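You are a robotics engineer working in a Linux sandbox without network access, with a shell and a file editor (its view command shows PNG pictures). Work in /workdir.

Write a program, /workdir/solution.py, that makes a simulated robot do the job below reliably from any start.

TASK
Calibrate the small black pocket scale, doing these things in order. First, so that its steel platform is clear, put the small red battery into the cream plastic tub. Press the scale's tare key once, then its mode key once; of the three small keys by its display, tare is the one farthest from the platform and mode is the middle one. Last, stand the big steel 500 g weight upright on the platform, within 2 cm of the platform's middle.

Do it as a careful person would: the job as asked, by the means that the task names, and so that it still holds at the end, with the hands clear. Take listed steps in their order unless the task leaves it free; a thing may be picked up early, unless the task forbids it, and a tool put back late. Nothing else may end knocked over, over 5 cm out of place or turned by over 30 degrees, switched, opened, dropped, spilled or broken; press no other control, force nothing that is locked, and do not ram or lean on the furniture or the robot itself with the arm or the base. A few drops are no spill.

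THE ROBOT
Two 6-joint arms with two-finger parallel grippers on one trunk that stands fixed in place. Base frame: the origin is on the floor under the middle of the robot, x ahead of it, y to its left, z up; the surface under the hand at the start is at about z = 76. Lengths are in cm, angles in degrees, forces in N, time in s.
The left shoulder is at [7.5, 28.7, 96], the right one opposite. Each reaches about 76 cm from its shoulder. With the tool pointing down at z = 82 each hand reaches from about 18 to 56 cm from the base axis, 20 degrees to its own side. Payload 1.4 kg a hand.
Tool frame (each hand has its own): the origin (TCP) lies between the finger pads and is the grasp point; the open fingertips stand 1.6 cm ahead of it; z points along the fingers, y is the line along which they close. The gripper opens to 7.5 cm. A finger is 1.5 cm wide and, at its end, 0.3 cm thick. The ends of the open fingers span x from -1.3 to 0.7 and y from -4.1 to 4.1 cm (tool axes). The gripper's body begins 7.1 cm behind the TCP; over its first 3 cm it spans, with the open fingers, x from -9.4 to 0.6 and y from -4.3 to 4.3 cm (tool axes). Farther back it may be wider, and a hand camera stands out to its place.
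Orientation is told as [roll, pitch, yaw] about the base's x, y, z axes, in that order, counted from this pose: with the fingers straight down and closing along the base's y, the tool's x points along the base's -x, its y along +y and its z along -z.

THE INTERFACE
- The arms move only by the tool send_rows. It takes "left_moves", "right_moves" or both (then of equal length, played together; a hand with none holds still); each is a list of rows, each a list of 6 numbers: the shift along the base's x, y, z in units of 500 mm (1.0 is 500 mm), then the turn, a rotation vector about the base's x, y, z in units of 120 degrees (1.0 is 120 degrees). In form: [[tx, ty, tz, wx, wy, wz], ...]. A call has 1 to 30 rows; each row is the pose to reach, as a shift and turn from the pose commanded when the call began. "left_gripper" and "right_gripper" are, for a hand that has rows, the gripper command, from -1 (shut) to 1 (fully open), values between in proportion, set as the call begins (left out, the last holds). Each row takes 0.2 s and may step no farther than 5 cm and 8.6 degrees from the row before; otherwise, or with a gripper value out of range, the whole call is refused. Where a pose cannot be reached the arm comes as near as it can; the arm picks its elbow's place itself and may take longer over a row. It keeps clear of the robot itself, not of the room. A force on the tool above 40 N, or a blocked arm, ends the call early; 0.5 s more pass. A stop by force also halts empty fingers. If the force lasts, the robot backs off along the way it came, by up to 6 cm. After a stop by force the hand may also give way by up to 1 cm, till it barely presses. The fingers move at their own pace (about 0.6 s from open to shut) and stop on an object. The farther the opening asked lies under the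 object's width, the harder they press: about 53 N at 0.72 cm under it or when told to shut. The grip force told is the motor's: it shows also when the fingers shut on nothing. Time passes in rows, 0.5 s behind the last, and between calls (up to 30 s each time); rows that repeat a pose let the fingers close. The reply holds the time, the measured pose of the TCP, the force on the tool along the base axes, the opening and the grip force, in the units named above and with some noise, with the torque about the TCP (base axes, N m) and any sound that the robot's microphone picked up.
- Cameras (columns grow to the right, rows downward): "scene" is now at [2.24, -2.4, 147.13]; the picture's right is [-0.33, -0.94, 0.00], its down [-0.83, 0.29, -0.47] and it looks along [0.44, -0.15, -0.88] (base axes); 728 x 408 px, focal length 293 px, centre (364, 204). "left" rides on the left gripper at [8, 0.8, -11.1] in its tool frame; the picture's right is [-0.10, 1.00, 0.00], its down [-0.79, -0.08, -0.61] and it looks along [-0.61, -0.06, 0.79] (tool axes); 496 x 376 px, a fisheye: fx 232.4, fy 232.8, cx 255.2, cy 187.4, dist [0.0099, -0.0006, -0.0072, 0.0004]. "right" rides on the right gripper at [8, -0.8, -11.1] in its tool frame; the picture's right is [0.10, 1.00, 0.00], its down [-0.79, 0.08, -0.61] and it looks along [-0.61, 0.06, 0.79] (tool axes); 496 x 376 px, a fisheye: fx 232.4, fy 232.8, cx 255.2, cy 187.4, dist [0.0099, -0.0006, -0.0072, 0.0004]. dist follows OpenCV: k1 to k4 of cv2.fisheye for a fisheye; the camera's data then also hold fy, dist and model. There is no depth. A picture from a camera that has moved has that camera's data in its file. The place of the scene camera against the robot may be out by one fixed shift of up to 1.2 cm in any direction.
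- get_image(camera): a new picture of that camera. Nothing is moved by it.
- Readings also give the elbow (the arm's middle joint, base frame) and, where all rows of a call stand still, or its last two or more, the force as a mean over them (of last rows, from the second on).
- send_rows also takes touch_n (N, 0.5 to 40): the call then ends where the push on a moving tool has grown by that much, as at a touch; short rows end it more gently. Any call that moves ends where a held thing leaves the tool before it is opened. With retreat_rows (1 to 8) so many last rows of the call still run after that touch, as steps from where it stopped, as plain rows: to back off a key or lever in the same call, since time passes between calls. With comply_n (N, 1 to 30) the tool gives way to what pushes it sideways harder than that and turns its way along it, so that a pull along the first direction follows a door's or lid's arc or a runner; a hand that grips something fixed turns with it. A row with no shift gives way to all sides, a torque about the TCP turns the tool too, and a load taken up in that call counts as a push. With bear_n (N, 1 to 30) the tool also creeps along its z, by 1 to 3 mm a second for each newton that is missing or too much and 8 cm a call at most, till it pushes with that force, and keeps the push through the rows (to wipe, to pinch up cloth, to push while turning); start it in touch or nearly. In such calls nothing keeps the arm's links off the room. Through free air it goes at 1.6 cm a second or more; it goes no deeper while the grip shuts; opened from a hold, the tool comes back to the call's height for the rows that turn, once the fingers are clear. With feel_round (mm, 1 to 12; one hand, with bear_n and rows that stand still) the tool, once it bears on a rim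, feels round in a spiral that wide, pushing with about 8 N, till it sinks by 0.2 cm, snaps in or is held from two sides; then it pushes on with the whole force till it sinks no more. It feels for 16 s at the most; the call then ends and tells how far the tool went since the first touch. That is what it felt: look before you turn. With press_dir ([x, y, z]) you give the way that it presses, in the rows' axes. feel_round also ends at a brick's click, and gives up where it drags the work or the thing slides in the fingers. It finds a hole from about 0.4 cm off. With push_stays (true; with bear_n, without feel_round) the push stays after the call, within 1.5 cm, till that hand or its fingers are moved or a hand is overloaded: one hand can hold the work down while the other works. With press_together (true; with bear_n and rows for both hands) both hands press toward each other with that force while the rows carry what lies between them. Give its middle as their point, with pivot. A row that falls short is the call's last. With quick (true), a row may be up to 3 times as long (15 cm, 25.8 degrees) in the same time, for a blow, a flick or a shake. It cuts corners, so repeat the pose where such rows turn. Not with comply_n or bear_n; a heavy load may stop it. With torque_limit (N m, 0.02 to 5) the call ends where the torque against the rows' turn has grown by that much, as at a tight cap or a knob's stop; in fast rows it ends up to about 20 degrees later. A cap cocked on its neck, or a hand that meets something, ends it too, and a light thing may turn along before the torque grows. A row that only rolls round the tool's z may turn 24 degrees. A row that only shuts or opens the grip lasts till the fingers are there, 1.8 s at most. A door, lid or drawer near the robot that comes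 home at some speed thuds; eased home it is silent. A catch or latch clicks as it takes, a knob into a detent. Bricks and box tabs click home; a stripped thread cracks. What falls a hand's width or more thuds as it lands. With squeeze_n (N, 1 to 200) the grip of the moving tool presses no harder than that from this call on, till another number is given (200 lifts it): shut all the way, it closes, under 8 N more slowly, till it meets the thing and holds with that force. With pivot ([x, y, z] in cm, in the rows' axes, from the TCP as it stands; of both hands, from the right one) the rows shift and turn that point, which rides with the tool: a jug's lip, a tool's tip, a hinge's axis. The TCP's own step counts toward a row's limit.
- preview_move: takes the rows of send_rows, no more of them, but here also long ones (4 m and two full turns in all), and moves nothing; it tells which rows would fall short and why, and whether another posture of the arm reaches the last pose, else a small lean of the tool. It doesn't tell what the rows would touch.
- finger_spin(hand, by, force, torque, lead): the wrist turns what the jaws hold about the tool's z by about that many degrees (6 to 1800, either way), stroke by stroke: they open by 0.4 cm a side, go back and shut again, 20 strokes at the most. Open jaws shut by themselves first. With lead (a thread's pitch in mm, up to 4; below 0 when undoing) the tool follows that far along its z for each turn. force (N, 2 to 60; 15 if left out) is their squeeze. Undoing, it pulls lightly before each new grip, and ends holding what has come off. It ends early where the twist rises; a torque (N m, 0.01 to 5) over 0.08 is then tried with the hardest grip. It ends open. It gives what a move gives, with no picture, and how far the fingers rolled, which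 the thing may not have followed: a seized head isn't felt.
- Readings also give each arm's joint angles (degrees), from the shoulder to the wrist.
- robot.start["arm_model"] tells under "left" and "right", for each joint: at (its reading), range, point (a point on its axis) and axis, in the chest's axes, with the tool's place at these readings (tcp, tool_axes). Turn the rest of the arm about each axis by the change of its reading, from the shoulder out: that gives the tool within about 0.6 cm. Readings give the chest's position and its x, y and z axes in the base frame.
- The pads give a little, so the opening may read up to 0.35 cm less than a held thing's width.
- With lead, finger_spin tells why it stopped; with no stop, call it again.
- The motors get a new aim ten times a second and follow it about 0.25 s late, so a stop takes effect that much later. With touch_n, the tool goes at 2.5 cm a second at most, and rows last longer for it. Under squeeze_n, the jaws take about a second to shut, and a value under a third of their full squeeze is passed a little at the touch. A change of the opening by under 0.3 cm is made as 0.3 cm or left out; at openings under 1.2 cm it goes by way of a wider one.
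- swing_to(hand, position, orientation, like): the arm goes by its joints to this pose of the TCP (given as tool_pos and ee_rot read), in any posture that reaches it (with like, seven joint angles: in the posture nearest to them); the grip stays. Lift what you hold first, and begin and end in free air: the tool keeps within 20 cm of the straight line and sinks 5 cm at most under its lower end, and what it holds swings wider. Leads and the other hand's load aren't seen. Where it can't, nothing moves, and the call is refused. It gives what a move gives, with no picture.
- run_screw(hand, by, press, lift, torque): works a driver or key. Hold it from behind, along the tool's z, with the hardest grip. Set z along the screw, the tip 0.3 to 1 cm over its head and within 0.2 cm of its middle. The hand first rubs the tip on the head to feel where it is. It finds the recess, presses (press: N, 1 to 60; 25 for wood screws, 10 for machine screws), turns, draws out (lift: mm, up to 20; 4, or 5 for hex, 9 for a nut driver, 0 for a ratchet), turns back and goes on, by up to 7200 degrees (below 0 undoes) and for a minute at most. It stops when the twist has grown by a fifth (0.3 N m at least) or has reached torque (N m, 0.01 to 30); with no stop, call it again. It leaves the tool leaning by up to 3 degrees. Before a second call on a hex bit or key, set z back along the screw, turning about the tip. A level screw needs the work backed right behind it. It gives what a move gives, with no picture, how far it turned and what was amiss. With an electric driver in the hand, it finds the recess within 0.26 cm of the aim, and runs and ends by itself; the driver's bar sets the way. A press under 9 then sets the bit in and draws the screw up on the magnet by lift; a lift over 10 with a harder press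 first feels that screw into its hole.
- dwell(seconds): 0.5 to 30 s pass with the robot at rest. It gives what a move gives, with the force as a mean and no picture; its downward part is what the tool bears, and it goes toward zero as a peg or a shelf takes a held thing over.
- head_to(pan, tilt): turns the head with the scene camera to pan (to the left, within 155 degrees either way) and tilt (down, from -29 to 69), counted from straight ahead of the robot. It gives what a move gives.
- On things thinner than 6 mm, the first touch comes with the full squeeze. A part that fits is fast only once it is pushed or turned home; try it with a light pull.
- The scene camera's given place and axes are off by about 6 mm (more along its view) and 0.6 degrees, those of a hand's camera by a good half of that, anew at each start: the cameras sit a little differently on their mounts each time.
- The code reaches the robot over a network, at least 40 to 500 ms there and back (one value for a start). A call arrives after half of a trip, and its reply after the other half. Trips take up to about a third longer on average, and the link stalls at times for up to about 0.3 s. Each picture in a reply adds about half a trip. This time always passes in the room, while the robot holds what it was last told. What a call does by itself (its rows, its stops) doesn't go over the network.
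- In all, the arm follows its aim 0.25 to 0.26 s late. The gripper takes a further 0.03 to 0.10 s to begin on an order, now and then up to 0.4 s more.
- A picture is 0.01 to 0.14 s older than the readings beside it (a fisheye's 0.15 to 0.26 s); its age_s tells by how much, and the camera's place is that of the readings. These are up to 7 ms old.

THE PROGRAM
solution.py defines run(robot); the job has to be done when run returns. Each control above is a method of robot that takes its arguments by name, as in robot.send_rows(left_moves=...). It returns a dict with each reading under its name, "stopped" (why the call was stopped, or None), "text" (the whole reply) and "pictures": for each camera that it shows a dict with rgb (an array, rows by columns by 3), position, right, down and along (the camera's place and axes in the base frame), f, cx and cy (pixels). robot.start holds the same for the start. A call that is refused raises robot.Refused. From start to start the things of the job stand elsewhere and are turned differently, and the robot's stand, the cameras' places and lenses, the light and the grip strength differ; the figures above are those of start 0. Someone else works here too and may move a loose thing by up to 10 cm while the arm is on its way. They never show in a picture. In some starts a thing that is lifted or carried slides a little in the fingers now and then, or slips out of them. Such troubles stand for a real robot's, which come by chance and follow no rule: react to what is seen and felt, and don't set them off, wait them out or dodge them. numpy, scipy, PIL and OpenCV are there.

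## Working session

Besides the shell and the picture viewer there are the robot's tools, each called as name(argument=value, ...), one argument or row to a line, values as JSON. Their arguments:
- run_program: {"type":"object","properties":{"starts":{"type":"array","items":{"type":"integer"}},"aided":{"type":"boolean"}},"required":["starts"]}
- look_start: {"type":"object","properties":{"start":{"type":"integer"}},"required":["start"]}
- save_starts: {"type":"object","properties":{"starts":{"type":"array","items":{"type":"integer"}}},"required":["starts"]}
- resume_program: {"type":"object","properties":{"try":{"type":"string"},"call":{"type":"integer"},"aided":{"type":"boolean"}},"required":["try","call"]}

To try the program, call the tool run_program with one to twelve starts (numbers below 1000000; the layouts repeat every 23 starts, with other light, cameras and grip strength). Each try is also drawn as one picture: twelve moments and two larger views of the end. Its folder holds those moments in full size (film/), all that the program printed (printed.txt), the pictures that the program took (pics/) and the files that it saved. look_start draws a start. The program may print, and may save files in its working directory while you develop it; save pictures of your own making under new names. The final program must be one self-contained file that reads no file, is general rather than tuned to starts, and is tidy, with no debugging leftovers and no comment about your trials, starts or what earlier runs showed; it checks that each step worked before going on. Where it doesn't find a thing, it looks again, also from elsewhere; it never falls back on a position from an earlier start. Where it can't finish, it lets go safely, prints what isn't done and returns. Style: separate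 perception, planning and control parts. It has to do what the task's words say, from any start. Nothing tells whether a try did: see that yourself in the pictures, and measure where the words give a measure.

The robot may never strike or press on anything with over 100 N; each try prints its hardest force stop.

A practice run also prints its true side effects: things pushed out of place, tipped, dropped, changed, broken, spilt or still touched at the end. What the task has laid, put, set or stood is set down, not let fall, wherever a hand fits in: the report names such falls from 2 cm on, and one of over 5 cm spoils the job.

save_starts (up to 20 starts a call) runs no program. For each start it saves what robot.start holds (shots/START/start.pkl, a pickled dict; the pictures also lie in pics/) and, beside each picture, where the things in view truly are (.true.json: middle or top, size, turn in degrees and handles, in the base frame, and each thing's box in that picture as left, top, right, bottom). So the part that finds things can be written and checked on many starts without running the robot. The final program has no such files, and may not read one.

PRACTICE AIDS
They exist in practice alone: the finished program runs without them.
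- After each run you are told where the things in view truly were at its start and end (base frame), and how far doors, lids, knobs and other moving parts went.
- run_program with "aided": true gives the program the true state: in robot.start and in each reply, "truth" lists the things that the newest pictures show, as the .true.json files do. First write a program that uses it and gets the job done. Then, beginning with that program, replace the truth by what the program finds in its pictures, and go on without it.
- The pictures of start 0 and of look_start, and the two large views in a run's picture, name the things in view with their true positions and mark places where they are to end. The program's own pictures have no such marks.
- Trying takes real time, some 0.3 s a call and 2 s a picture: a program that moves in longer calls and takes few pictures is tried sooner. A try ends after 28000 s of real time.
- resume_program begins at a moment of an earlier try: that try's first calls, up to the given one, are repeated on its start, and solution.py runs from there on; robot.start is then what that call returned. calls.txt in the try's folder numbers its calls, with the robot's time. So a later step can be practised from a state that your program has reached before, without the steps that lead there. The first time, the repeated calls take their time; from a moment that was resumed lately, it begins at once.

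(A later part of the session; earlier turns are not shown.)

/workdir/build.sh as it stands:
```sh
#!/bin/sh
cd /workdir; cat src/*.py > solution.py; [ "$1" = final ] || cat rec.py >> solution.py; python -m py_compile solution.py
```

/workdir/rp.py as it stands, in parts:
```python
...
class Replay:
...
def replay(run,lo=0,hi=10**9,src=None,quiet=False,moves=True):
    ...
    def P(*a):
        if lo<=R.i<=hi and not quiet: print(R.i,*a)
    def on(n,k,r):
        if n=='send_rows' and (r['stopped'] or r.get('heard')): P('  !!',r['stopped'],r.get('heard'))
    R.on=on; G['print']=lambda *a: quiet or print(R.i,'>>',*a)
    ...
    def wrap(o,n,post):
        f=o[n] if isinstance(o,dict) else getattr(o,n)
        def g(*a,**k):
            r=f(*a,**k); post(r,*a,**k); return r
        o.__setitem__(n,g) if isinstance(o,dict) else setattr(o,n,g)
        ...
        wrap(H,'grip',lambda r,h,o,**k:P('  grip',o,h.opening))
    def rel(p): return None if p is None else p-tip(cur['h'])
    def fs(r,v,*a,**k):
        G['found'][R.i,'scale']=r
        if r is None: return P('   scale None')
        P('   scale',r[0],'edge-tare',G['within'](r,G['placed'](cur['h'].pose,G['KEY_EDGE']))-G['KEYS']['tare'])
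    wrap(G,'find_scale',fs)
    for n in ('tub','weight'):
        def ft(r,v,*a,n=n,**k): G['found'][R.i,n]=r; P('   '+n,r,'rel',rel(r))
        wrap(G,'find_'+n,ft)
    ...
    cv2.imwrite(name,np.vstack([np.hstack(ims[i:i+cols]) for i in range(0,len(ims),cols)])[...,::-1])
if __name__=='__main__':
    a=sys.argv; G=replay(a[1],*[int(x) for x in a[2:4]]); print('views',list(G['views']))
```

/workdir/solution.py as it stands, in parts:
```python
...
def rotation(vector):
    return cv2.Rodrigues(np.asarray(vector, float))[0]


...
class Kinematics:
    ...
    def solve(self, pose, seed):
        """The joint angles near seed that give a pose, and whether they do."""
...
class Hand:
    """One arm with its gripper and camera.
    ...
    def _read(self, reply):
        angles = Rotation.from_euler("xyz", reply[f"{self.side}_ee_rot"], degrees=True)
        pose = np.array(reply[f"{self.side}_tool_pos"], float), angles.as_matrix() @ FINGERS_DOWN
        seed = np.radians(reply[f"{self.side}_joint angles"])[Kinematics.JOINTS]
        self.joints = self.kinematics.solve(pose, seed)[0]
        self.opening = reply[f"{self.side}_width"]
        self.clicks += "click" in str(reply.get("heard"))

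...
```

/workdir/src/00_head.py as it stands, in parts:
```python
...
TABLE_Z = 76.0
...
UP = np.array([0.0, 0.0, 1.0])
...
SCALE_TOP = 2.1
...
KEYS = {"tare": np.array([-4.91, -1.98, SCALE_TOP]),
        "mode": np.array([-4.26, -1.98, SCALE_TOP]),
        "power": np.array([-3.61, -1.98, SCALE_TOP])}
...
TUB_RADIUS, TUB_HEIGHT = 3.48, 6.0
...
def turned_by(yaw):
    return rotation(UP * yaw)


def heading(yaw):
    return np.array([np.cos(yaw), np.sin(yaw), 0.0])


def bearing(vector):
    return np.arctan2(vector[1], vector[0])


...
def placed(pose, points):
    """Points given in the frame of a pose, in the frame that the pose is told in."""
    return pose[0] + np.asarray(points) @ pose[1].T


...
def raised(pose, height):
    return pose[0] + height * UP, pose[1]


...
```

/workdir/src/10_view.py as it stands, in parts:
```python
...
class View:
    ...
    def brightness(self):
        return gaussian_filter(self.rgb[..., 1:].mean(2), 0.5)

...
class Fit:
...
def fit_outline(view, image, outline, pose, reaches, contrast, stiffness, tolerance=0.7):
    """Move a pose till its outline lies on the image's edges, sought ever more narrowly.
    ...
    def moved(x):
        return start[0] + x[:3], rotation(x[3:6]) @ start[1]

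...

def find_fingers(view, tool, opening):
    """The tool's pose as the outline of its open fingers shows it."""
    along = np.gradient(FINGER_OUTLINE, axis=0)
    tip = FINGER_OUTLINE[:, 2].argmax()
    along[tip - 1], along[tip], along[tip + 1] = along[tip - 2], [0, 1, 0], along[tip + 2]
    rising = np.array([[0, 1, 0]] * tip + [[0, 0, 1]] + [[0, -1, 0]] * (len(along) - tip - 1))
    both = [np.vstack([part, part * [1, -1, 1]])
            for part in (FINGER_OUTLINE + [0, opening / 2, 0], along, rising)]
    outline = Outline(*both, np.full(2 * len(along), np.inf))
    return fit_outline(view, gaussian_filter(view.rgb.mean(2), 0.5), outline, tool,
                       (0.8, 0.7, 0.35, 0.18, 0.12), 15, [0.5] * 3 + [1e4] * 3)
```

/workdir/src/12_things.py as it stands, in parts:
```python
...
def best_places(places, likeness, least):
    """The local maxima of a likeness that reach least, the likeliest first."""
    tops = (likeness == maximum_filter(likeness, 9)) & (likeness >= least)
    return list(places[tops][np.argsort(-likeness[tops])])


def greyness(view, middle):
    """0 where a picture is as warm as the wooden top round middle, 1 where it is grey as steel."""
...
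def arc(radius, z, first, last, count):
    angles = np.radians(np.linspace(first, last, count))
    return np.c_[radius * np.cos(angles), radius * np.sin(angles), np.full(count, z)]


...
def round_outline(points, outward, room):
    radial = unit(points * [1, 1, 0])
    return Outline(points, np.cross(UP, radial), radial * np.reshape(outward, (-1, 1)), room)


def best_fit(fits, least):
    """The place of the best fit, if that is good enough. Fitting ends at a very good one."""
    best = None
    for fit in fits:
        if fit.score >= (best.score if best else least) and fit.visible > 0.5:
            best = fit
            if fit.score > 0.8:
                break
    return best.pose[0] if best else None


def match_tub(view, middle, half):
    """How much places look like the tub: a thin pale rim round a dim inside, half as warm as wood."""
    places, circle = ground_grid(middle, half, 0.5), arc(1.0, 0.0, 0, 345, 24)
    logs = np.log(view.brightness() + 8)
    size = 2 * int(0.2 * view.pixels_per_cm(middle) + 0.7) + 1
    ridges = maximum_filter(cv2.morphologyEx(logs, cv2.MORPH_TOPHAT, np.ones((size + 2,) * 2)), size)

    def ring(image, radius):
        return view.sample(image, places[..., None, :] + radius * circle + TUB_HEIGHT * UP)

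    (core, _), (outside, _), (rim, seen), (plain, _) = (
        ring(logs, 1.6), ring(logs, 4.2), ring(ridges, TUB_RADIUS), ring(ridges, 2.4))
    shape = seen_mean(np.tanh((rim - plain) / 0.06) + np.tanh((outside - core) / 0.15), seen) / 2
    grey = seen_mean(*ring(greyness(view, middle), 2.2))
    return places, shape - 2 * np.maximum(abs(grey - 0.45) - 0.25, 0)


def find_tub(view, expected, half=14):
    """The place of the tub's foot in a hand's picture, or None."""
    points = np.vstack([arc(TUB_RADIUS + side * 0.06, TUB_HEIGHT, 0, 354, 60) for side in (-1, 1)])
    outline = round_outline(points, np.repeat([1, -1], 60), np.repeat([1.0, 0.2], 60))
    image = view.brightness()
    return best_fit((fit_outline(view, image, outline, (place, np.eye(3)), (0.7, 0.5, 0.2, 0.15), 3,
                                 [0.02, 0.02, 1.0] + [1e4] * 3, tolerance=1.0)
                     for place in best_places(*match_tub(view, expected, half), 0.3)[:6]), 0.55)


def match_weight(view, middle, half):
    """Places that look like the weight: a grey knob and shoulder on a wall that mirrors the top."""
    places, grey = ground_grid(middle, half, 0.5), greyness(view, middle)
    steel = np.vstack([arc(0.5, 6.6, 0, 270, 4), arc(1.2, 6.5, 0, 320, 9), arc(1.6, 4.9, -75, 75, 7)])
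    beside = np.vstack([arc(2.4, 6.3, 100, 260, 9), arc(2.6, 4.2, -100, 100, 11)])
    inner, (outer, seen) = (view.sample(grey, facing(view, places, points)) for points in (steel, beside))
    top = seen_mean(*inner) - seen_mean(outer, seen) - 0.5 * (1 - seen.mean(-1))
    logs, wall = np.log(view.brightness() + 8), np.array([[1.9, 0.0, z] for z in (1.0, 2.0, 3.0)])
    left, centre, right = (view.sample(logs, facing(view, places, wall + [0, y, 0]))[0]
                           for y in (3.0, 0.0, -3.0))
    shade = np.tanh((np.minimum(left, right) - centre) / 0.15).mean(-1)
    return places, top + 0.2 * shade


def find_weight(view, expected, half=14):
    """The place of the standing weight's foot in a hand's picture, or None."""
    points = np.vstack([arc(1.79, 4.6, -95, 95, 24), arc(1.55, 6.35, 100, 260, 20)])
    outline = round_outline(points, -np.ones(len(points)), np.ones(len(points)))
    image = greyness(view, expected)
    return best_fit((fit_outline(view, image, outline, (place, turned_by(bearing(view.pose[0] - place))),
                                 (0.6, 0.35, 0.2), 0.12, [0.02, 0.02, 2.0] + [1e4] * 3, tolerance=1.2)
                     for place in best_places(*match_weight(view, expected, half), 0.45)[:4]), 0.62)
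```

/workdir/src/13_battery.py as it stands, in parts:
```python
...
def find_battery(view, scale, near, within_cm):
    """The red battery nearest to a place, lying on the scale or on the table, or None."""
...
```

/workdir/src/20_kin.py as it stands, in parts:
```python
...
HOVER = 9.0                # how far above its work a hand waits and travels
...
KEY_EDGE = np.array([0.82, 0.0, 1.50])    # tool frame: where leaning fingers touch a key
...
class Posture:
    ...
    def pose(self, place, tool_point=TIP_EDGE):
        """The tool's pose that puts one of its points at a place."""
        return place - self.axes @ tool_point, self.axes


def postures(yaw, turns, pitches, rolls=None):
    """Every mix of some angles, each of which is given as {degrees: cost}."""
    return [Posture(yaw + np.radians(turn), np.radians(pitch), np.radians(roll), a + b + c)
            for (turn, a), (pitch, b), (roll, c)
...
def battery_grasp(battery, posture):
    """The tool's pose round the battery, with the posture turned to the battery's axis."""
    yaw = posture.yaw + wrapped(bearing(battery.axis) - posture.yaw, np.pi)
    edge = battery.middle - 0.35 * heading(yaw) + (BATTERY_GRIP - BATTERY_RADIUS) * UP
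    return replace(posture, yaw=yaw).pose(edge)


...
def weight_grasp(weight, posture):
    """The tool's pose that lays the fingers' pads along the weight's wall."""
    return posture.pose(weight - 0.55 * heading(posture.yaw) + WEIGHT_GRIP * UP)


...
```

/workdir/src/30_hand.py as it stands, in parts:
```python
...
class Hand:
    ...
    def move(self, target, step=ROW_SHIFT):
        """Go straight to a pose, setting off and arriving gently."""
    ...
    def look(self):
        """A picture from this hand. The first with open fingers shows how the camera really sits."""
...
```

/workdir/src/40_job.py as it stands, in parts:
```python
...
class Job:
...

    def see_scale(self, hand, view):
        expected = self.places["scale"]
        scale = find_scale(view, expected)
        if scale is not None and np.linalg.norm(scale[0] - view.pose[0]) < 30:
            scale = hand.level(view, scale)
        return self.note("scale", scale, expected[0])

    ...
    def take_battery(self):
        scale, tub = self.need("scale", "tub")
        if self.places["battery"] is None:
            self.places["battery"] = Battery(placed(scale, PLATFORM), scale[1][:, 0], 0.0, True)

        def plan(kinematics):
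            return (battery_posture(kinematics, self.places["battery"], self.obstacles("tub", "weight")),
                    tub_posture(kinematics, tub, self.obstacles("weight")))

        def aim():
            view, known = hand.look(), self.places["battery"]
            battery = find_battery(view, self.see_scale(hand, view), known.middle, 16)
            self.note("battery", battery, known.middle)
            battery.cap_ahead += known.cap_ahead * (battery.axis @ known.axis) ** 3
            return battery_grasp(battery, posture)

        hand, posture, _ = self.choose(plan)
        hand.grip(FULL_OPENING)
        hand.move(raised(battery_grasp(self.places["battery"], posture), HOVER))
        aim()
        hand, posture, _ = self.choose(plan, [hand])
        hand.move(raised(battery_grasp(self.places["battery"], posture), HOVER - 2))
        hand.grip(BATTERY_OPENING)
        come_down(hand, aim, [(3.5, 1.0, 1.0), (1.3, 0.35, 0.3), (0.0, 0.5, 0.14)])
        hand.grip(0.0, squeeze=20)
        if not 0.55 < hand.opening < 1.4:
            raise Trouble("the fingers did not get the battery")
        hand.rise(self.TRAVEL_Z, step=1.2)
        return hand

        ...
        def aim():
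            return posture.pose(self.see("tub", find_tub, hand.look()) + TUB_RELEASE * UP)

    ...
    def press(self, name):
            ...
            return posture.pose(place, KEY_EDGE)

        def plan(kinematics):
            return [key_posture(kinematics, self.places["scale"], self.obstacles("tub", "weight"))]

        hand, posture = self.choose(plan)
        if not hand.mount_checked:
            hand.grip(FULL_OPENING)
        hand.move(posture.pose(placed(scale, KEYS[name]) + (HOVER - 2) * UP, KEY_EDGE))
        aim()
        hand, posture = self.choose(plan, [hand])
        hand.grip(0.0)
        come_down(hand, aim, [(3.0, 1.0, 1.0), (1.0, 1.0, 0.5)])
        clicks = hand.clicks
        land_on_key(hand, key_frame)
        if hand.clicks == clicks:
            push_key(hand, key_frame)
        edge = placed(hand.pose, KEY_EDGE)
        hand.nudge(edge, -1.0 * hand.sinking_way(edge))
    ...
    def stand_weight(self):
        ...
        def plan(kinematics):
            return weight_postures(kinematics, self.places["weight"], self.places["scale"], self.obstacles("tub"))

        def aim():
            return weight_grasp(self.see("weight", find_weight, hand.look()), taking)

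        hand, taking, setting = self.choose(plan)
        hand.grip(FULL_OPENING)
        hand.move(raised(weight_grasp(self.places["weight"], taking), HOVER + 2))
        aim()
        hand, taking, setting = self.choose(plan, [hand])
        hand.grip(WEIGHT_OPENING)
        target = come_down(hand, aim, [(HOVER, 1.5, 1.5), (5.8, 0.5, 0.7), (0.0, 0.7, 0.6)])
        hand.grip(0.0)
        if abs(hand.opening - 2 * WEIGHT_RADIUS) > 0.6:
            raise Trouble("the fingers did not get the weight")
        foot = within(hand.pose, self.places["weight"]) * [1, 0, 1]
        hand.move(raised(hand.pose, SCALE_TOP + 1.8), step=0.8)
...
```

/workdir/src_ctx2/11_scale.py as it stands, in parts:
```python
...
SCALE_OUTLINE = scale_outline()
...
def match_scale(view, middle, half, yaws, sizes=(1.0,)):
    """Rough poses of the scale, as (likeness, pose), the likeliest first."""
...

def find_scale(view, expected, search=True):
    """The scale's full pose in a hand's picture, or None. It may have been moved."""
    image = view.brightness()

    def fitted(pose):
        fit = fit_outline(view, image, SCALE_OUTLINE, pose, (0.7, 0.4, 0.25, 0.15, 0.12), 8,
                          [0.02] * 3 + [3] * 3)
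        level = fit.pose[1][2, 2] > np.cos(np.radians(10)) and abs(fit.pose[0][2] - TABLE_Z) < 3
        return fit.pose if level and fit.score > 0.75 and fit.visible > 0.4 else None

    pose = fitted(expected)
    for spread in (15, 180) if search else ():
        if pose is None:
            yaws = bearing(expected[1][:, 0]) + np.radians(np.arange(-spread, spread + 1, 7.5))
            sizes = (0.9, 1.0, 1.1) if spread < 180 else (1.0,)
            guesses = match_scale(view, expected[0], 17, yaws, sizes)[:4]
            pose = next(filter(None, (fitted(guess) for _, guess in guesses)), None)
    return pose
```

View /workdir/v/a.png

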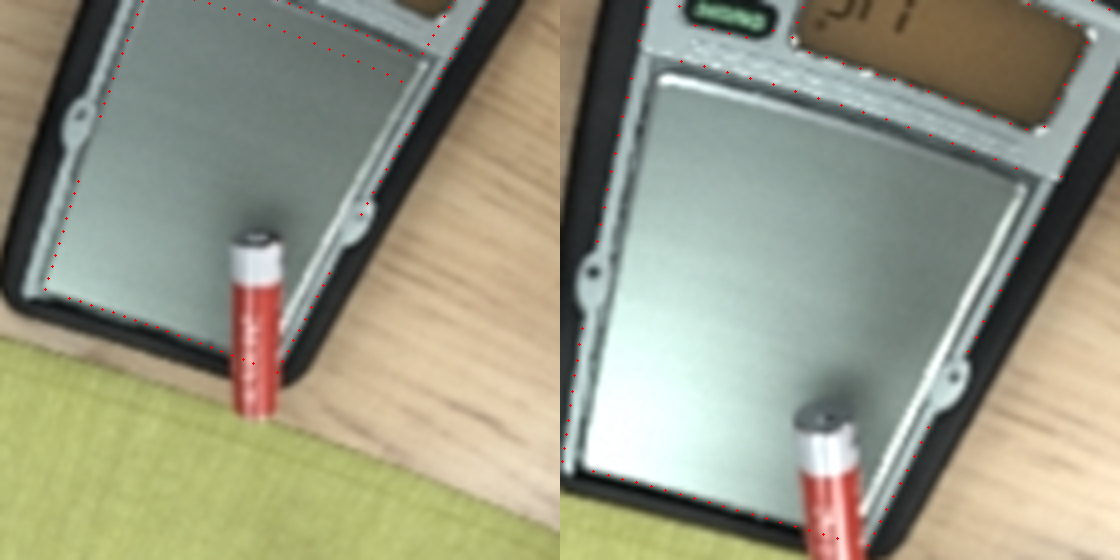

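```bash
cd /workdir; python - <<'E'
p='src/10_view.py'; s=open(p).read()
s=s.replace('''def find_fingers(''','''def best_fit(fits, least, ample):
    """The pose of the best fit, if it scores at least so much. An ample score ends the trying."""
    best = None
    for fit in fits:
        if fit.score >= (best.score if best else least):
            best = fit
            if fit.score >= ample:
                break
    return best.pose if best else None


def find_fingers(''')
open(p,'w').write(s)

p='src/11_scale.py'; s=open(p).read()
a=s.index('def find_scale(')
s=s[:a]+'''def find_scale(view, expected, least_visible):
    """The scale's full pose in a hand's picture, or None. It may have been moved."""
    def guesses():
        yield expected
        for spread, sizes in ((15, (0.9, 1.0, 1.1)), (180, (1.0,))):
            yaws = bearing(expected[1][:, 0]) + np.radians(np.arange(-spread, spread + 1, 7.5))
            yield from (pose for _, pose in match_scale(view, expected[0], 17, yaws, sizes)[:5])

    def plausible(fit):
        position, axes = fit.pose
        return fit.visible > least_visible and axes[2, 2] > np.cos(np.radians(10)) and abs(position[2] - TABLE_Z) < 3

    image = view.brightness()
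    fits = (fit_outline(view, image, SCALE_OUTLINE, guess, (0.7, 0.4, 0.25, 0.15, 0.12), 8, [0.02] * 3 + [10] * 3)
            for guess in guesses())
    return best_fit(filter(plausible, fits), 0.78, 0.86)


'''
open(p,'w').write(s)

p='src/12_things.py'; s=open(p).read()
a=s.index('def best_fit('); b=s.index('def match_tub')
s=s[:a]+'''def trial_places(view, match, expected, least):
    """Where to try a fit: at the expected place, then at and round the likeliest places near it."""
    yield expected
    places = best_places(*match(view, expected, 14), least)[:4]
    yield from places
    for place in places:
        yield from place + arc(0.7, 0.0, 0, 300, 6)


'''+s[b:]
a=s.index('def find_tub('); b=s.index('def match_weight')
s=s[:a]+'''def find_tub(view, expected):
    """The place of the tub's foot in a hand's picture, or None."""
    points = np.vstack([arc(TUB_RADIUS + side * 0.06, TUB_HEIGHT, 0, 354, 60) for side in (-1, 1)])
    outline = round_outline(points, np.repeat([1, -1], 60), np.repeat([1.0, 0.2], 60))
    image = view.brightness()
    fits = (fit_outline(view, image, outline, (place, np.eye(3)), (0.7, 0.5, 0.2, 0.15), 3,
                        [0.02, 0.02, 1.0] + [1e4] * 3, tolerance=1.0)
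            for place in trial_places(view, match_tub, expected, 0.3))
    pose = best_fit((fit for fit in fits if fit.visible > 0.5), 0.55, 0.8)
    return pose and pose[0]


'''+s[b:]
a=s.index('def find_weight(')
s=s[:a]+'''def find_weight(view, expected):
    """The place of the standing weight's foot in a hand's picture, or None."""
    points = np.vstack([arc(1.79, 4.6, -95, 95, 24), arc(1.55, 6.35, 100, 260, 20)])
    outline = round_outline(points, -np.ones(len(points)), np.ones(len(points)))
    image = greyness(view, expected)
    fits = (fit_outline(view, image, outline, (place, turned_by(bearing(view.pose[0] - place))),
                        (0.6, 0.35, 0.2), 0.12, [0.02, 0.02, 2.0] + [1e4] * 3, tolerance=1.2)
            for place in trial_places(view, match_weight, expected, 0.45))
    pose = best_fit((fit for fit in fits if fit.visible > 0.5), 0.62, 0.8)
    return pose and pose[0]


'''
open(p,'w').write(s)

p='src/20_kin.py'; s=open(p).read()
s=s.replace('''        return place - self.axes @ tool_point, self.axes
''','''        return place - self.axes @ tool_point, self.axes

    def viewing(self, place):
        """The tool's pose over a place that has the camera see well all round it."""
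        return self.pose(place + HOVER * UP - 3.0 * heading(self.yaw))
''')
open(p,'w').write(s)

p='src/40_job.py'; s=open(p).read()
s=s.replace('''    def see_scale(self, hand, view):
        expected = self.places["scale"]
        scale = find_scale(view, expected)
''','''    def see_scale(self, hand, view, least_visible=0.3):
        expected = self.places["scale"]
        scale = find_scale(view, expected, least_visible)
''')
s=s.replace('''        def aim():
            view, known = hand.look(), self.places["battery"]
            battery = find_battery(view, self.see_scale(hand, view), known.middle, 16)
''','''        def aim(least_visible=0.3):
            view, known = hand.look(), self.places["battery"]
            battery = find_battery(view, self.see_scale(hand, view, least_visible), known.middle, 16)
''')
s=s.replace('''        hand.move(raised(battery_grasp(self.places["battery"], posture), HOVER))
        aim()
''','''        hand.move(posture.viewing(placed(scale, SCALE_TOP * UP)))
        aim(0.7)
''')
s=s.replace('''        hand.move(posture.pose(placed(scale, KEYS[name]) + (HOVER - 2) * UP, KEY_EDGE))
        aim()
''','''        hand.move(posture.viewing(scale[0]))
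        self.see_scale(hand, hand.look(), 0.7)
''')
s=s.replace('''        hand.move(raised(weight_grasp(self.places["weight"], taking), HOVER + 2))
''','''        hand.move(taking.viewing(self.places["weight"] + 3 * UP))
''')
open(p,'w').write(s)
p='rp.py'; s=open(p).read()
s=s.replace("    def rel(p):","""    last={}
    def fo(r,*a,**k): last.setdefault('f',[]).append(r)
    wrap(G,'fit_outline',fo)
    def q():
        f=last.pop('f',[]); b=max(f,key=lambda x:x.score*(x.visible>.3),default=None)
        return '(n%d s%.2f v%.2f)'%(len(f),b.score,b.visible) if b else ''
    wrap(H,'look',lambda *a:last.pop('f',0))
    def rel(p):""")
s=s.replace("P('   scale None')","P('   scale None',q())").replace("P('   scale',r[0],","P('   scale',q(),r[0],'tilt %.1f'%np.degrees(np.arccos(r[1][2,2])),").replace("P('   '+n,r,","P('   '+n,q(),r,")
open(p,'w').write(s)
E
./build.sh
```

```text
(no output)
```

run_program(
  starts=[1],
  aided=true,
)

```text
start 1: the program ran to its end; ended at 195 s after 136 calls; force stops 0; side effects: none; picture: runs/011_start1/film.png
truly, at the start (base frame, cm): battery middle [47.7, 2.0, 78.6], turned -158.0 degrees; spent battery tub middle [38.2, 10.9, 79.0], turned -72.0 degrees; calibration weight middle [44.0, -13.4, 79.3], turned -164.0 degrees; pocket scale platform top [44.9, 0.0, 78.1], turned -90.0 degrees; pocket scale middle [43.5, 0.0, 77.1], turned -90.0 degrees; weighing dish middle [55.5, 27.5, 77.1], turned -90.0 degrees; tester slider middle [54.4, -33.7, 77.7], slid to 0.0 (shut 0.0, open 2.0); battery tester middle [56.6, -37.0, 77.0], turned -90.0 degrees; small weighing dish middle [65.0, 27.5, 76.8], turned -90.0 degrees
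truly, at the end (base frame, cm): battery middle [38.0, 10.9, 76.9], turned 153.0 degrees; spent battery tub middle [38.2, 10.9, 79.0], turned -72.0 degrees; calibration weight middle [44.9, 0.0, 81.4], turned 171.0 degrees; pocket scale platform top [44.9, 0.0, 78.1], turned -90.0 degrees; tester slider middle [54.4, -33.7, 77.7], slid to 0.0 (shut 0.0, open 2.0); weighing dish middle [55.5, 27.5, 77.1], turned -90.0 degrees; battery tester middle [56.6, -37.0, 77.0], turned -90.0 degrees; wash bowl middle [40.0, -65.5, 78.8], turned -90.0 degrees; pocket scale middle [43.5, 0.0, 77.1], turned -90.0 degrees; teaspoon middle [60.0, 47.0, 76.7], turned -82.0 degrees
truly, parts that move: tester slider slides from 0 (shut) to 20 (open) mm: 0 at the start, 0 to 0 on the way, 0 at the end; right work table drawer slides from 0 (shut) to 661 (open) mm: 0 at the start, 0 to 0 on the way, 0 at the end; left work table drawer slides from 0 (shut) to 661 (open) mm: 0 at the start, 0 to 0 on the way, 0 at the end; tare key slides from 0 (shut) to 1 (open) mm: -0 at the start, -0 to 0.9 on the way, -0 at the end; mode key slides from 0 (shut) to 1 (open) mm: -0 at the start, -0 to 1 on the way, -0 at the end; power key slides from 0 (shut) to 1 (open) mm: -0 at the start, -0 to -0 on the way, -0 at the end; case hook turns from 0 (shut) to 70 (open) degrees: 0 at the start, 0 to 0 on the way, 0 at the end
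The job is done.
```

```bash
cd /workdir; python rp.py 011_start1
```

```text
1 l move [25.27 32.11 99.53] err [-0.18  0.11  0.19]
2 r move [ 25.08 -31.97  99.4 ] err [-0.38  0.03  0.06]
4    battery [49.1   3.46 78.6 ] 18 -1.8 True
5   grip 7.5 7.5
6 l move [41.44 -0.29 86.98] err [ 0.08 -0.39 -0.12]
7    scale (n2 s0.97 v1.00) [43.43  0.14 76.37] tilt 1.5 edge-tare [2.63 1.67 8.65]
7    battery [48.33  1.35 78.6 ] 21 -3.3 True
8 l move [47.33  1.24 85.22] err [-0.18  0.18 -0.13]
9   grip 2.6 2.55
10    scale (n1 s0.96 v0.66) [43.77 -0.39 75.82] tilt 0.9 edge-tare [8.16 3.83 7.37]
10    battery [48.66  1.32 78.6 ] 20 -4.0 True
11 l move [47.84  1.2  81.73] err [-0.03  0.17 -0.12]
12    scale (n1 s0.94 v0.68) [43.86 -0.76 75.93] tilt 0.5 edge-tare [8.56 3.91 3.76]
12    battery [48.66  1.64 78.6 ] 21 -3.3 True
13 l move [47.96  1.41 79.61] err [ 0.09  0.07 -0.04]
14    scale (n1 s0.90 v0.72) [43.81 -0.57 76.02] tilt 0.2 edge-tare [8.75 3.96 1.57]
14    battery [48.6   1.61 78.6 ] 21 -2.1 True
15 l move [47.65  1.07 78.28] err [-0.15 -0.24 -0.07]
16    scale (n1 s0.87 v0.76) [43.52 -0.77 75.99] tilt 0.3 edge-tare [8.67 3.84 0.27]
16    battery [48.44  1.51 78.6 ] 20 -2.7 True
17   grip 0.0 0.92
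18 l move [47.64  1.24 85.06] err [0.06 0.02 0.06]
19 l move [39.26 12.25 87.05] err [0.04 0.18 0.05]
20    tub (n2 s0.93 v1.00) [38.47 10.59 76.07] rel [ -0.77  -1.69 -11.  ]
21 l move [38.4  10.6  85.47] err [-0.06  0.01 -0.2 ]
22    tub (n1 s0.85 v1.00) [38.35 10.43 76.09] rel [-0.04 -0.19 -9.41]
23 l move [38.29 10.4  83.59] err [-0.06 -0.02  0.11]
24    tub (n1 s0.90 v0.85) [38.3  10.43 76.06] rel [ 0.01  0.   -7.55]
25 l move [38.18 10.35 77.5 ] err [-0.11 -0.09 -0.16]
26   grip 1.9 1.91
27 l move [38.6  10.32 84.04] err [ 0.29 -0.1   0.38]
28 l move [38.2  10.3  93.81] err [-0.1  -0.13  0.15]
29    tub (n1 s0.94 v1.00) [38.46 10.41 76.17] rel [  0.26   0.12 -17.69]
30 l move [25.43 32.15 99.3 ] err [-0.03  0.15 -0.03]
31   grip 7.5 7.5
32 r move [40.89 -0.32 84.86] err [ 0.41  0.21 -0.14]
33    scale (n1 s0.98 v1.00) [43.32 -0.56 75.84] tilt 1.5 edge-tare [1.93 2.17 6.8 ]
34   grip 0.0 0.0
35    scale (n1 s0.98 v1.00) [44.08 -0.71 76.06] tilt 0.1 edge-tare [1.92 2.21 6.74]
36 r move [39.36 -2.8  81.22] err [-0.09 -0.3   0.12]
37    scale (n1 s0.99 v0.87) [44.31 -0.99 75.92] tilt 0.1 edge-tare [-0.25 -0.04  3.19]
38 r move [39.49 -2.92 78.87] err [-0.14 -0.13 -0.23]
39    scale (n1 s0.98 v0.74) [44.31 -1.06 75.9 ] tilt 0.0 edge-tare [-0.1  -0.14  0.86]
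40    scale (n1 s0.96 v0.74) [44.32 -1.03 76.  ] tilt 0.0 edge-tare [-0.1  -0.15  0.86]
41   nudge [0.37 0.39 0.  ]
42    scale (n1 s0.98 v0.76) [44.32 -0.91 76.  ] tilt 0.2 edge-tare [0.19 0.14 0.73]
43   nudge [-0.13 -0.12 -0.43]
44    scale (n1 s0.97 v0.74) [44.16 -0.91 75.99] tilt 0.1 edge-tare [0.19 0.11 0.54]
45   nudge [-0.09 -0.09 -0.3 ]
46    scale (n1 s0.98 v0.72) [44.2  -0.83 76.02] tilt 0.1 edge-tare [0.08 0.01 0.27]
47   nudge [-0.09 -0.08 -0.27]
48    scale (n1 s0.97 v0.66) [44.13 -0.85 76.01] tilt 0.1 edge-tare [ 0.02 -0.06 -0.04]
49   bear 2.0 [39.49 -2.68 78.03]
50    scale (n1 s0.97 v0.66) [44.16 -0.84 76.01] tilt 0.2 edge-tare [ 0.01 -0.06 -0.05]
51   !! None click
51   bear 2.0 [39.42 -2.68 77.96]
52   bear -4.0 [39.46 -2.67 78.  ]
53   nudge [0.32 0.31 1.  ]
54 r move [39.93 -2.34 85.03] err [0.11 0.03 0.03]
55 r move [40.91 -0.67 84.65] err [-0.18  0.02 -0.34]
56    scale (n1 s0.98 v1.00) [44.11 -0.78 76.1 ] tilt 0.1 edge-tare [1.41 1.93 6.45]
57 r move [41.   -0.44 85.43] err [0.09 0.18 0.43]
58   grip 0.0 0.0
59    scale (n1 s0.98 v1.00) [44.1  -0.72 76.03] tilt 0.1 edge-tare [1.5  2.1  7.28]
60 r move [40.01 -2.81 80.75] err [-0.07 -0.35 -0.35]
61    scale (n1 s0.98 v0.87) [44.24 -0.9  75.91] tilt 0.3 edge-tare [ 0.44 -0.12  2.72]
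62 r move [40.12 -2.81 79.08] err [-0.16 -0.04 -0.02]
63    scale (n1 s0.97 v0.80) [44.32 -1.   75.94] tilt 0.1 edge-tare [ 0.52 -0.08  1.02]
64    scale (n1 s0.99 v0.80) [44.27 -0.99 76.  ] tilt nan edge-tare [ 0.51 -0.09  1.02]
65   nudge [0.45 0.37 0.  ]
66    scale (n1 s0.98 v0.84) [44.27 -0.91 76.02] tilt 0.1 edge-tare [1.   0.32 1.13]
67   nudge [-0.24 -0.23 -0.83]
68    scale (n1 s0.99 v0.80) [44.19 -0.89 76.01] tilt 0.0 edge-tare [0.96 0.28 0.52]
69   nudge [-0.17 -0.11 -0.  ]
70    scale (n1 s0.98 v0.80) [44.17 -0.83 76.06] tilt 0.1 edge-tare [0.85 0.2  0.6 ]
71   nudge [-0.09 -0.09 -0.3 ]
72    scale (n1 s0.97 v0.80) [44.11 -0.89 75.98] tilt 0.1 edge-tare [1.03 0.35 0.37]
73   nudge [-0.29 -0.23 -0.  ]
74    scale (n1 s0.96 v0.84) [44.2  -0.71 76.05] tilt 0.3 edge-tare [0.95 0.32 0.85]
75   nudge [-0.16 -0.16 -0.55]
76    scale (n1 s0.96 v0.82) [44.06 -0.86 75.94] tilt 0.1 edge-tare [1.09 0.45 0.46]
77   nudge [-0.32 -0.29 -0.  ]
78    scale (n1 s0.96 v0.84) [44.07 -0.73 76.02] tilt 0.3 edge-tare [1.   0.37 0.85]
79   nudge [-0.16 -0.15 -0.55]
80    scale (n1 s0.99 v0.78) [44.13 -0.83 75.98] tilt 0.3 edge-tare [1.07 0.44 0.28]
81   nudge [-0.35 -0.33  0.02]
82    scale (n1 s0.96 v0.82) [44.   -0.68 76.06] tilt 0.4 edge-tare [1.14 0.53 0.66]
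83   nudge [-0.32 -0.32 -0.  ]
84    scale (n1 s0.98 v0.84) [44.2  -0.84 76.02] tilt 0.4 edge-tare [1.05 0.45 1.05]
85   nudge [-0.22 -0.21 -0.75]
86    scale (n1 s0.94 v0.75) [43.97 -0.85 75.98] tilt 0.2 edge-tare [0.98 0.36 0.24]
87   nudge [-0.26 -0.25  0.06]
88    scale (n1 s0.98 v0.77) [44.08 -0.73 76.04] tilt 0.1 edge-tare [0.8  0.19 0.53]
89   nudge [-0.09 -0.09 -0.3 ]
90    scale (n1 s0.95 v0.76) [43.97 -0.73 75.94] tilt 0.2 edge-tare [0.91 0.28 0.32]
91   nudge [-0.17 -0.18 -0.  ]
92    scale (n1 s0.98 v0.80) [44.13 -0.73 76.02] tilt 0.1 edge-tare [0.83 0.2  0.79]
93   nudge [-0.15 -0.14 -0.49]
94    scale (n1 s0.95 v0.76) [44.05 -0.81 75.99] tilt 0.1 edge-tare [0.92 0.25 0.33]
95   nudge [-0.18 -0.14 -0.  ]
96    scale (n1 s0.96 v0.78) [44.02 -0.75 76.05] tilt 0.1 edge-tare [1.   0.31 0.46]
97   nudge [-0.23 -0.16 -0.  ]
98    scale (n1 s0.99 v0.83) [44.14 -0.74 75.99] tilt 0.4 edge-tare [0.98 0.32 0.91]
99   nudge [-0.18 -0.17 -0.61]
100    scale (n1 s0.97 v0.72) [43.9  -0.72 75.93] tilt 0.4 edge-tare [0.73 0.2  0.21]
101   nudge [-0.06 -0.06 -0.21]
102    scale (n1 s0.97 v0.69) [44.08 -0.77 76.01] tilt 0.2 edge-tare [0.62 0.17 0.  ]
103   bear 2.0 [39.97 -2.39 78.08]
104    scale (n1 s0.97 v0.69) [44.02 -0.75 75.98] tilt 0.1 edge-tare [ 0.63  0.17 -0.02]
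105   !! None click
105   bear 2.0 [39.99 -2.35 77.97]
106   bear -4.0 [40.01 -2.33 78.1 ]
107   nudge [0.31 0.3  1.  ]
108 r move [40.67 -1.57 85.44] err [0.12 0.19 0.44]
109   grip 7.5 7.5
110 r move [ 41.91 -13.63  87.86] err [-0.08  0.03 -0.14]
111    weight (n2 s0.93 v1.00) [ 44.37 -14.19  75.82] rel [  2.44  -0.53 -12.04]
112   grip 6.6 6.6
113    weight (n1 s0.89 v1.00) [ 44.46 -14.15  75.71] rel [  2.52  -0.45 -12.15]
114 r move [ 44.   -14.18  86.09] err [ 0.05  0.2  -0.22]
115    weight (n1 s0.98 v1.00) [ 44.47 -14.04  75.74] rel [  0.49   0.17 -10.35]
116 r move [ 43.82 -14.25  83.14] err [-0.13  0.    0.01]
117    weight (n1 s0.93 v1.00) [ 44.61 -13.93  75.7 ] rel [ 0.79  0.31 -7.45]
118 r move [ 43.9  -14.32  77.33] err [-0.2  -0.18  0.04]
119    weight (n1 s0.75 v0.55) [ 44.49 -14.    76.04] rel [ 0.62  0.34 -1.29]
120   grip 0.0 3.75
121 r move [ 42.7  -14.73  79.95] err [-1.04 -0.39 -1.19]
123 r move [44.77 -0.92 80.6 ] err [ 0.08 -0.12 -0.51]
124    scale (n1 s0.87 v0.82) [44.04 -0.42 76.18] tilt 0.2 edge-tare [5.34 1.51 2.34]
125 r move [44.91 -0.59 80.11] err [ 0.09 -0.21 -0.39]
126    scale (n1 s0.89 v0.82) [44.2  -0.4  76.12] tilt 0.3 edge-tare [5.3  1.81 1.96]
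130   grip 6.6 6.55
132 r move [46.78  1.01 88.57] err [1.24 1.02 2.36]
134 r move [46.75  0.91 92.33] err [-0.04 -0.06 -0.25]
136 r move [ 25.2  -31.91  99.68] err [-0.26  0.09  0.34]
136 >> The job is done.
views [7, 10, 12, 14, 16, 20, 22, 24, 29, 33, 35, 37, 39, 40, 42, 44, 46, 48, 50, 56, 59, 61, 63, 64, 66, 68, 70, 72, 74, 76, 78, 80, 82, 84, 86, 88, 90, 92, 94, 96, 98, 100, 102, 104, 111, 113, 115, 117, 119, 122, 124, 126, 129, 131, 133, 135]/workdir/rp.py:52: RuntimeWarning: invalid value encountered in arccos
  P('   scale',q(),r[0],'tilt %.1f'%np.degrees(np.arccos(r[1][2,2])),'edge-tare',G['within'](r,G['placed'](cur['h'].pose,G['KEY_EDGE']))-G['KEYS']['tare'])
```

View /workdir/runs/011_start1/film.png

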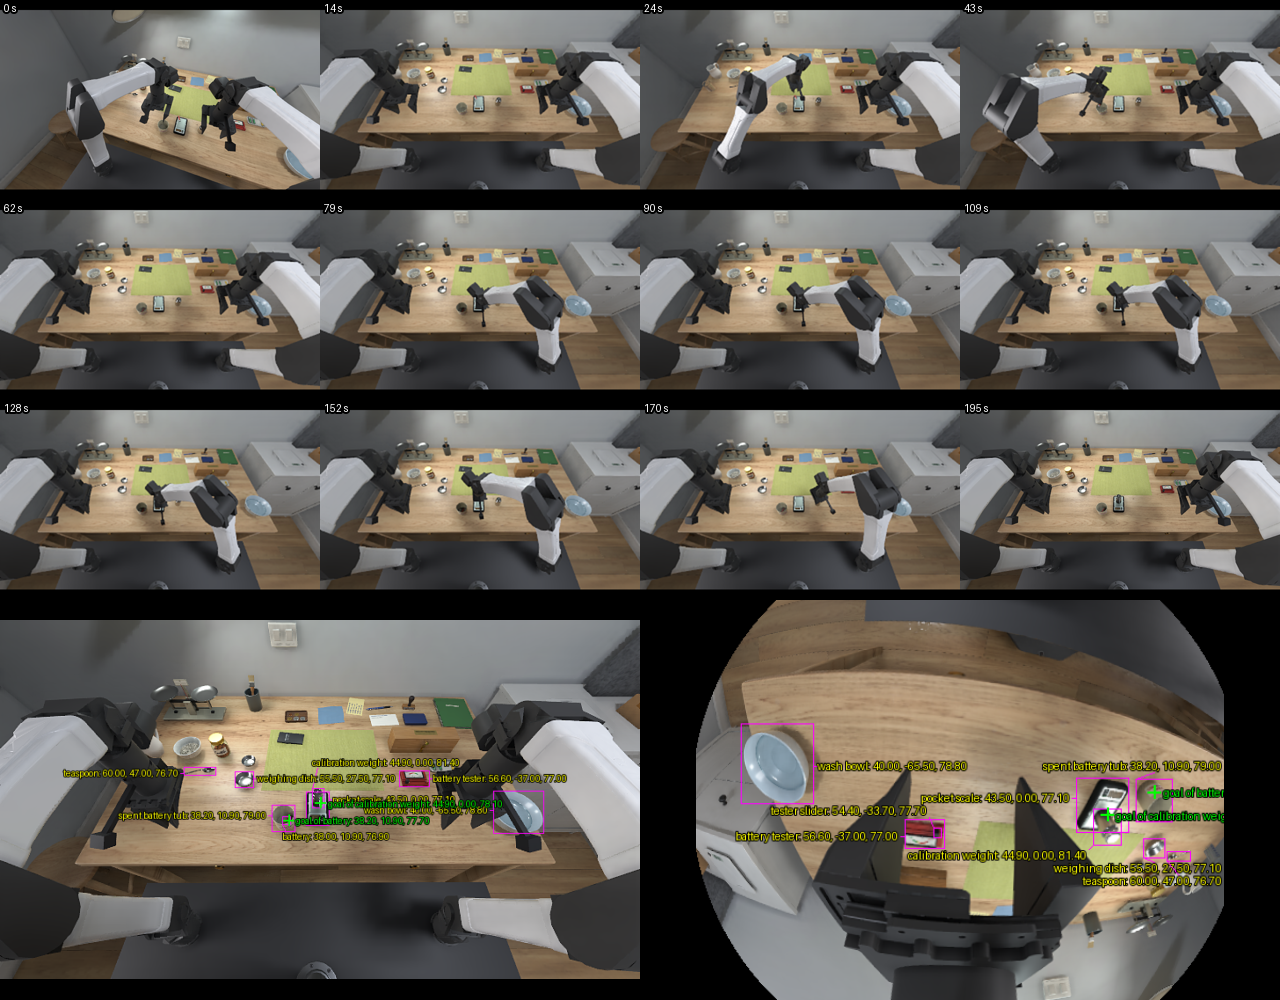

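```bash
cd /workdir; cp solution.py sol_v1.py; cat > t24.py <<'E'
from rp import *
G=replay(sys.argv[1],quiet=True); globals().update({k:v for k,v in G.items() if k not in('print','__name__')})
side=sys.argv[2]; lo,hi=int(sys.argv[3]),int(sys.argv[4])
h=Hand(R,side); cmd=h.pose; qc=h.joints.copy(); q0=h.joints.copy()
for i,(n,k,r) in enumerate(R.log):
    if n=='send_rows' and side+'_moves' in k:
        row=np.array(k[side+'_moves'][-1]); cmd=(cmd[0]+row[:3]*50,rotation(np.radians(row[3:]*120))@cmd[1])
        h._read(r); qn=h.kinematics.solve(cmd,h.joints)[0]
        if lo<=i<=hi: print(i,'dcmd',np.degrees(qn-qc),'dq',np.degrees(h.joints-q0),'lead',np.degrees(qn-h.joints))
        qc,q0=qn,h.joints.copy()
E
python t24.py 011_start1 right 36 107 2>/dev/null
```

```text
36 dcmd [-0.93 -3.35 12.48 -8.54 -1.03  0.74] dq [-0.59 -2.11 12.04 -8.69 -0.51  0.62] lead [-0.25 -0.86  0.37 -0.21 -0.34  0.36]
38 dcmd [-0.51  4.41  1.59 -4.59 -0.79 -0.79] dq [-0.57  2.89  1.6  -4.44 -0.97 -0.3 ] lead [-0.19  0.65  0.35 -0.36 -0.16 -0.13]
41 dcmd [ 0.25  0.19 -0.55 -1.34  0.2   0.2 ] dq [ 0.08  0.37 -0.09 -1.08 -0.08 -0.03] lead [-0.02  0.47 -0.11 -0.63  0.13  0.09]
43 dcmd [ 0.13  0.59 -0.08  0.45 -0.02 -0.01] dq [ 0.06  0.46 -0.31  0.21  0.07  0.09] lead [ 0.05  0.6   0.13 -0.39  0.03 -0.  ]
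45 dcmd [ 0.07  0.41 -0.21  0.24  0.06  0.07] dq [0.05 0.28 0.07 0.12 0.04 0.02] lead [ 0.08  0.73 -0.15 -0.27  0.06  0.04]
47 dcmd [ 0.05  0.38 -0.01  0.27  0.05  0.06] dq [-0.02  0.56 -0.18  0.11 -0.08 -0.12] lead [ 0.15  0.55  0.03 -0.11  0.2   0.22]
49 dcmd [ 0.    0.57  0.38  0.21 -0.23  0.01] dq [ 0.06  0.02 -0.02  0.06  0.06 -0.01] lead [ 0.08  1.1   0.43  0.05 -0.1   0.24]
51 dcmd [ 0.    0.57  0.38  0.21 -0.23  0.01] dq [ 0.01  0.09  0.06 -0.12  0.04  0.11] lead [ 0.08  1.58  0.75  0.37 -0.36  0.14]
52 dcmd [-0.   -1.15 -0.76 -0.41  0.46 -0.01] dq [-0.03  0.01 -0.13  0.11 -0.01 -0.03] lead [ 0.11  0.42  0.12 -0.15  0.11  0.15]
53 dcmd [-0.02 -2.99 -0.35  0.39  0.04 -0.1 ] dq [-0.03 -1.67 -0.04  0.13  0.02  0.06] lead [ 0.11 -0.9  -0.2   0.11  0.13 -0.01]
54 dcmd [-0.   -5.81 -6.24 12.05 -0.   -0.  ] dq [-0.05 -5.74 -5.83 11.48  0.05 -0.08] lead [ 0.16 -0.97 -0.61  0.69  0.08  0.07]
55 dcmd [ 0.8   6.44 -7.21  3.35  0.73  0.73] dq [ 0.81  4.82 -6.75  2.96  0.47  0.54] lead [ 0.15  0.64 -1.07  1.08  0.34  0.26]
57 dcmd [-0.   -2.09 -0.61  0.9  -0.    0.  ] dq [ 0.09 -0.19 -1.8   2.02  0.04 -0.08] lead [ 0.06 -1.27  0.12 -0.05  0.31  0.34]
58 dcmd [-0.  0. -0. -0. -0. -0.] dq [-0.02 -0.03  0.01 -0.06 -0.08 -0.04] lead [ 0.08 -1.24  0.11  0.01  0.38  0.39]
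60 dcmd [ -1.44   0.49  12.7  -12.44  -0.46  -1.14] dq [ -1.28  -0.66  12.82 -12.56   0.04  -0.74] lead [-0.08 -0.09 -0.    0.13 -0.11 -0.02]
62 dcmd [-0.29  2.9   0.84 -3.26 -0.58 -0.42] dq [-0.08  2.28  0.8  -2.87 -0.23  0.01] lead [-0.3   0.54  0.03 -0.26 -0.46 -0.45]
65 dcmd [ 0.25  0.23 -0.55 -1.49  0.53  0.19] dq [-0.03  0.26 -0.36 -1.16  0.03 -0.2 ] lead [-0.02  0.51 -0.15 -0.59  0.03 -0.06]
67 dcmd [ 0.02  1.11 -0.37  0.45 -0.2  -0.16] dq [ 0.1   1.12 -0.44  0.12  0.08  0.01] lead [-0.1   0.5  -0.08 -0.25 -0.25 -0.23]
69 dcmd [ 0.11 -1.83 -0.55  1.24 -0.16  0.06] dq [-0.01 -0.21 -0.24  0.77 -0.27 -0.07] lead [ 0.01 -1.12 -0.39  0.22 -0.14 -0.09]
71 dcmd [ 0.02  2.16 -0.2  -0.44  0.2  -0.02] dq [ 0.06  0.76 -0.63  0.08  0.07  0.03] lead [-0.03  0.29  0.04 -0.31 -0.01 -0.14]
73 dcmd [ 0.06 -1.87 -0.62  1.69 -0.23 -0.01] dq [ 0.1  -0.51 -0.54  1.21  0.01  0.05] lead [-0.07 -1.07 -0.04  0.18 -0.25 -0.2 ]
75 dcmd [ 0.12  2.51 -0.51 -0.44  0.2   0.13] dq [-0.06  0.99 -0.56 -0.12  0.03 -0.04] lead [ 0.12  0.44  0.02 -0.15 -0.08 -0.04]
77 dcmd [-0.07 -1.89 -0.62  1.67  0.07  0.01] dq [ 0.   -0.38 -0.6   1.37 -0.04 -0.05] lead [ 0.04 -1.07  0.    0.16  0.04  0.02]
79 dcmd [ 0.03  2.51 -0.51 -0.44  0.01  0.03] dq [ 0.09  1.16 -0.48 -0.26 -0.01  0.04] lead [-0.01  0.28 -0.02 -0.02  0.06  0.02]
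81 dcmd [ 0.07 -1.9  -0.63  1.6   0.03  0.02] dq [ 0.09 -0.18 -0.91  1.3   0.22  0.06] lead [-0.04 -1.44  0.26  0.27 -0.13 -0.02]
83 dcmd [ 0.13 -0.12 -0.56  1.12  0.2   0.06] dq [-0.04 -0.5  -0.21  0.96 -0.03 -0.04] lead [ 0.14 -1.06 -0.09  0.42  0.1   0.09]
85 dcmd [-0.03  2.78 -0.32 -0.45 -0.02 -0.03] dq [-0.01  1.33 -0.38  0.02  0.14 -0.06] lead [ 0.12  0.39 -0.03 -0.04 -0.06  0.11]
87 dcmd [-0.   -1.94 -0.4   1.5   0.11 -0.09] dq [ 0.05 -0.32 -0.3   1.09 -0.09  0.01] lead [ 0.06 -1.23 -0.13  0.36  0.14  0.  ]
89 dcmd [ 0.08  2.17 -0.33 -0.45 -0.03  0.07] dq [ 0.08  0.62 -0.6   0.23  0.12 -0.03] lead [ 0.07  0.32  0.14 -0.32 -0.01  0.1 ]
91 dcmd [ 0.1  -1.8  -0.62  1.38  0.13  0.  ] dq [ 0.02 -0.38 -0.59  1.27  0.16  0.11] lead [ 0.16 -1.1   0.1  -0.21 -0.04 -0.01]
93 dcmd [ 0.02  2.43 -0.51 -0.44  0.17  0.08] dq [-0.01  0.81 -0.09 -0.54  0.05 -0.04] lead [ 0.19  0.52 -0.32 -0.11  0.08  0.11]
95 dcmd [ 0.03 -1.8  -0.34  0.75  0.15  0.08] dq [ 0.04 -0.17 -0.18  0.14  0.07 -0.03] lead [ 0.17 -1.1  -0.48  0.5   0.16  0.21]
97 dcmd [ 0.03 -0.08 -0.18  0.69 -0.27 -0.01] dq [ 0.01 -0.56 -0.17  0.62  0.03  0.07] lead [ 0.19 -0.62 -0.48  0.56 -0.14  0.13]
99 dcmd [ 0.04  2.61 -0.23 -0.43  0.19  0.05] dq [ 0.15  1.06 -0.06  0.08  0.08  0.19] lead [ 0.08  0.92 -0.64  0.06 -0.03 -0.01]
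101 dcmd [ 0.18  0.28 -0.13  0.25  0.12  0.2 ] dq [ 0.04  0.52 -0.39  0.42 -0.01  0.01] lead [ 0.22  0.68 -0.37 -0.11  0.1   0.17]
103 dcmd [ 0.    0.57  0.38  0.13 -0.26  0.04] dq [-0.    0.01  0.07 -0.07 -0.   -0.  ] lead [ 0.22  1.24 -0.06  0.1  -0.15  0.21]
105 dcmd [ 0.    0.57  0.38  0.13 -0.25  0.04] dq [ 0.05  0.26 -0.14  0.01  0.14  0.  ] lead [ 0.17  1.55  0.46  0.22 -0.54  0.24]
106 dcmd [-0.   -1.14 -0.76 -0.26  0.52 -0.07] dq [ 0.04  0.08 -0.51  0.67  0.09  0.11] lead [ 0.13  0.33  0.22 -0.7  -0.12  0.06]
107 dcmd [ 0.14 -2.79 -1.16  1.27  0.32  0.29] dq [ 0.01 -1.4  -0.98  0.65 -0.07  0.03] lead [ 0.25 -1.06  0.03 -0.08  0.27  0.32]
```

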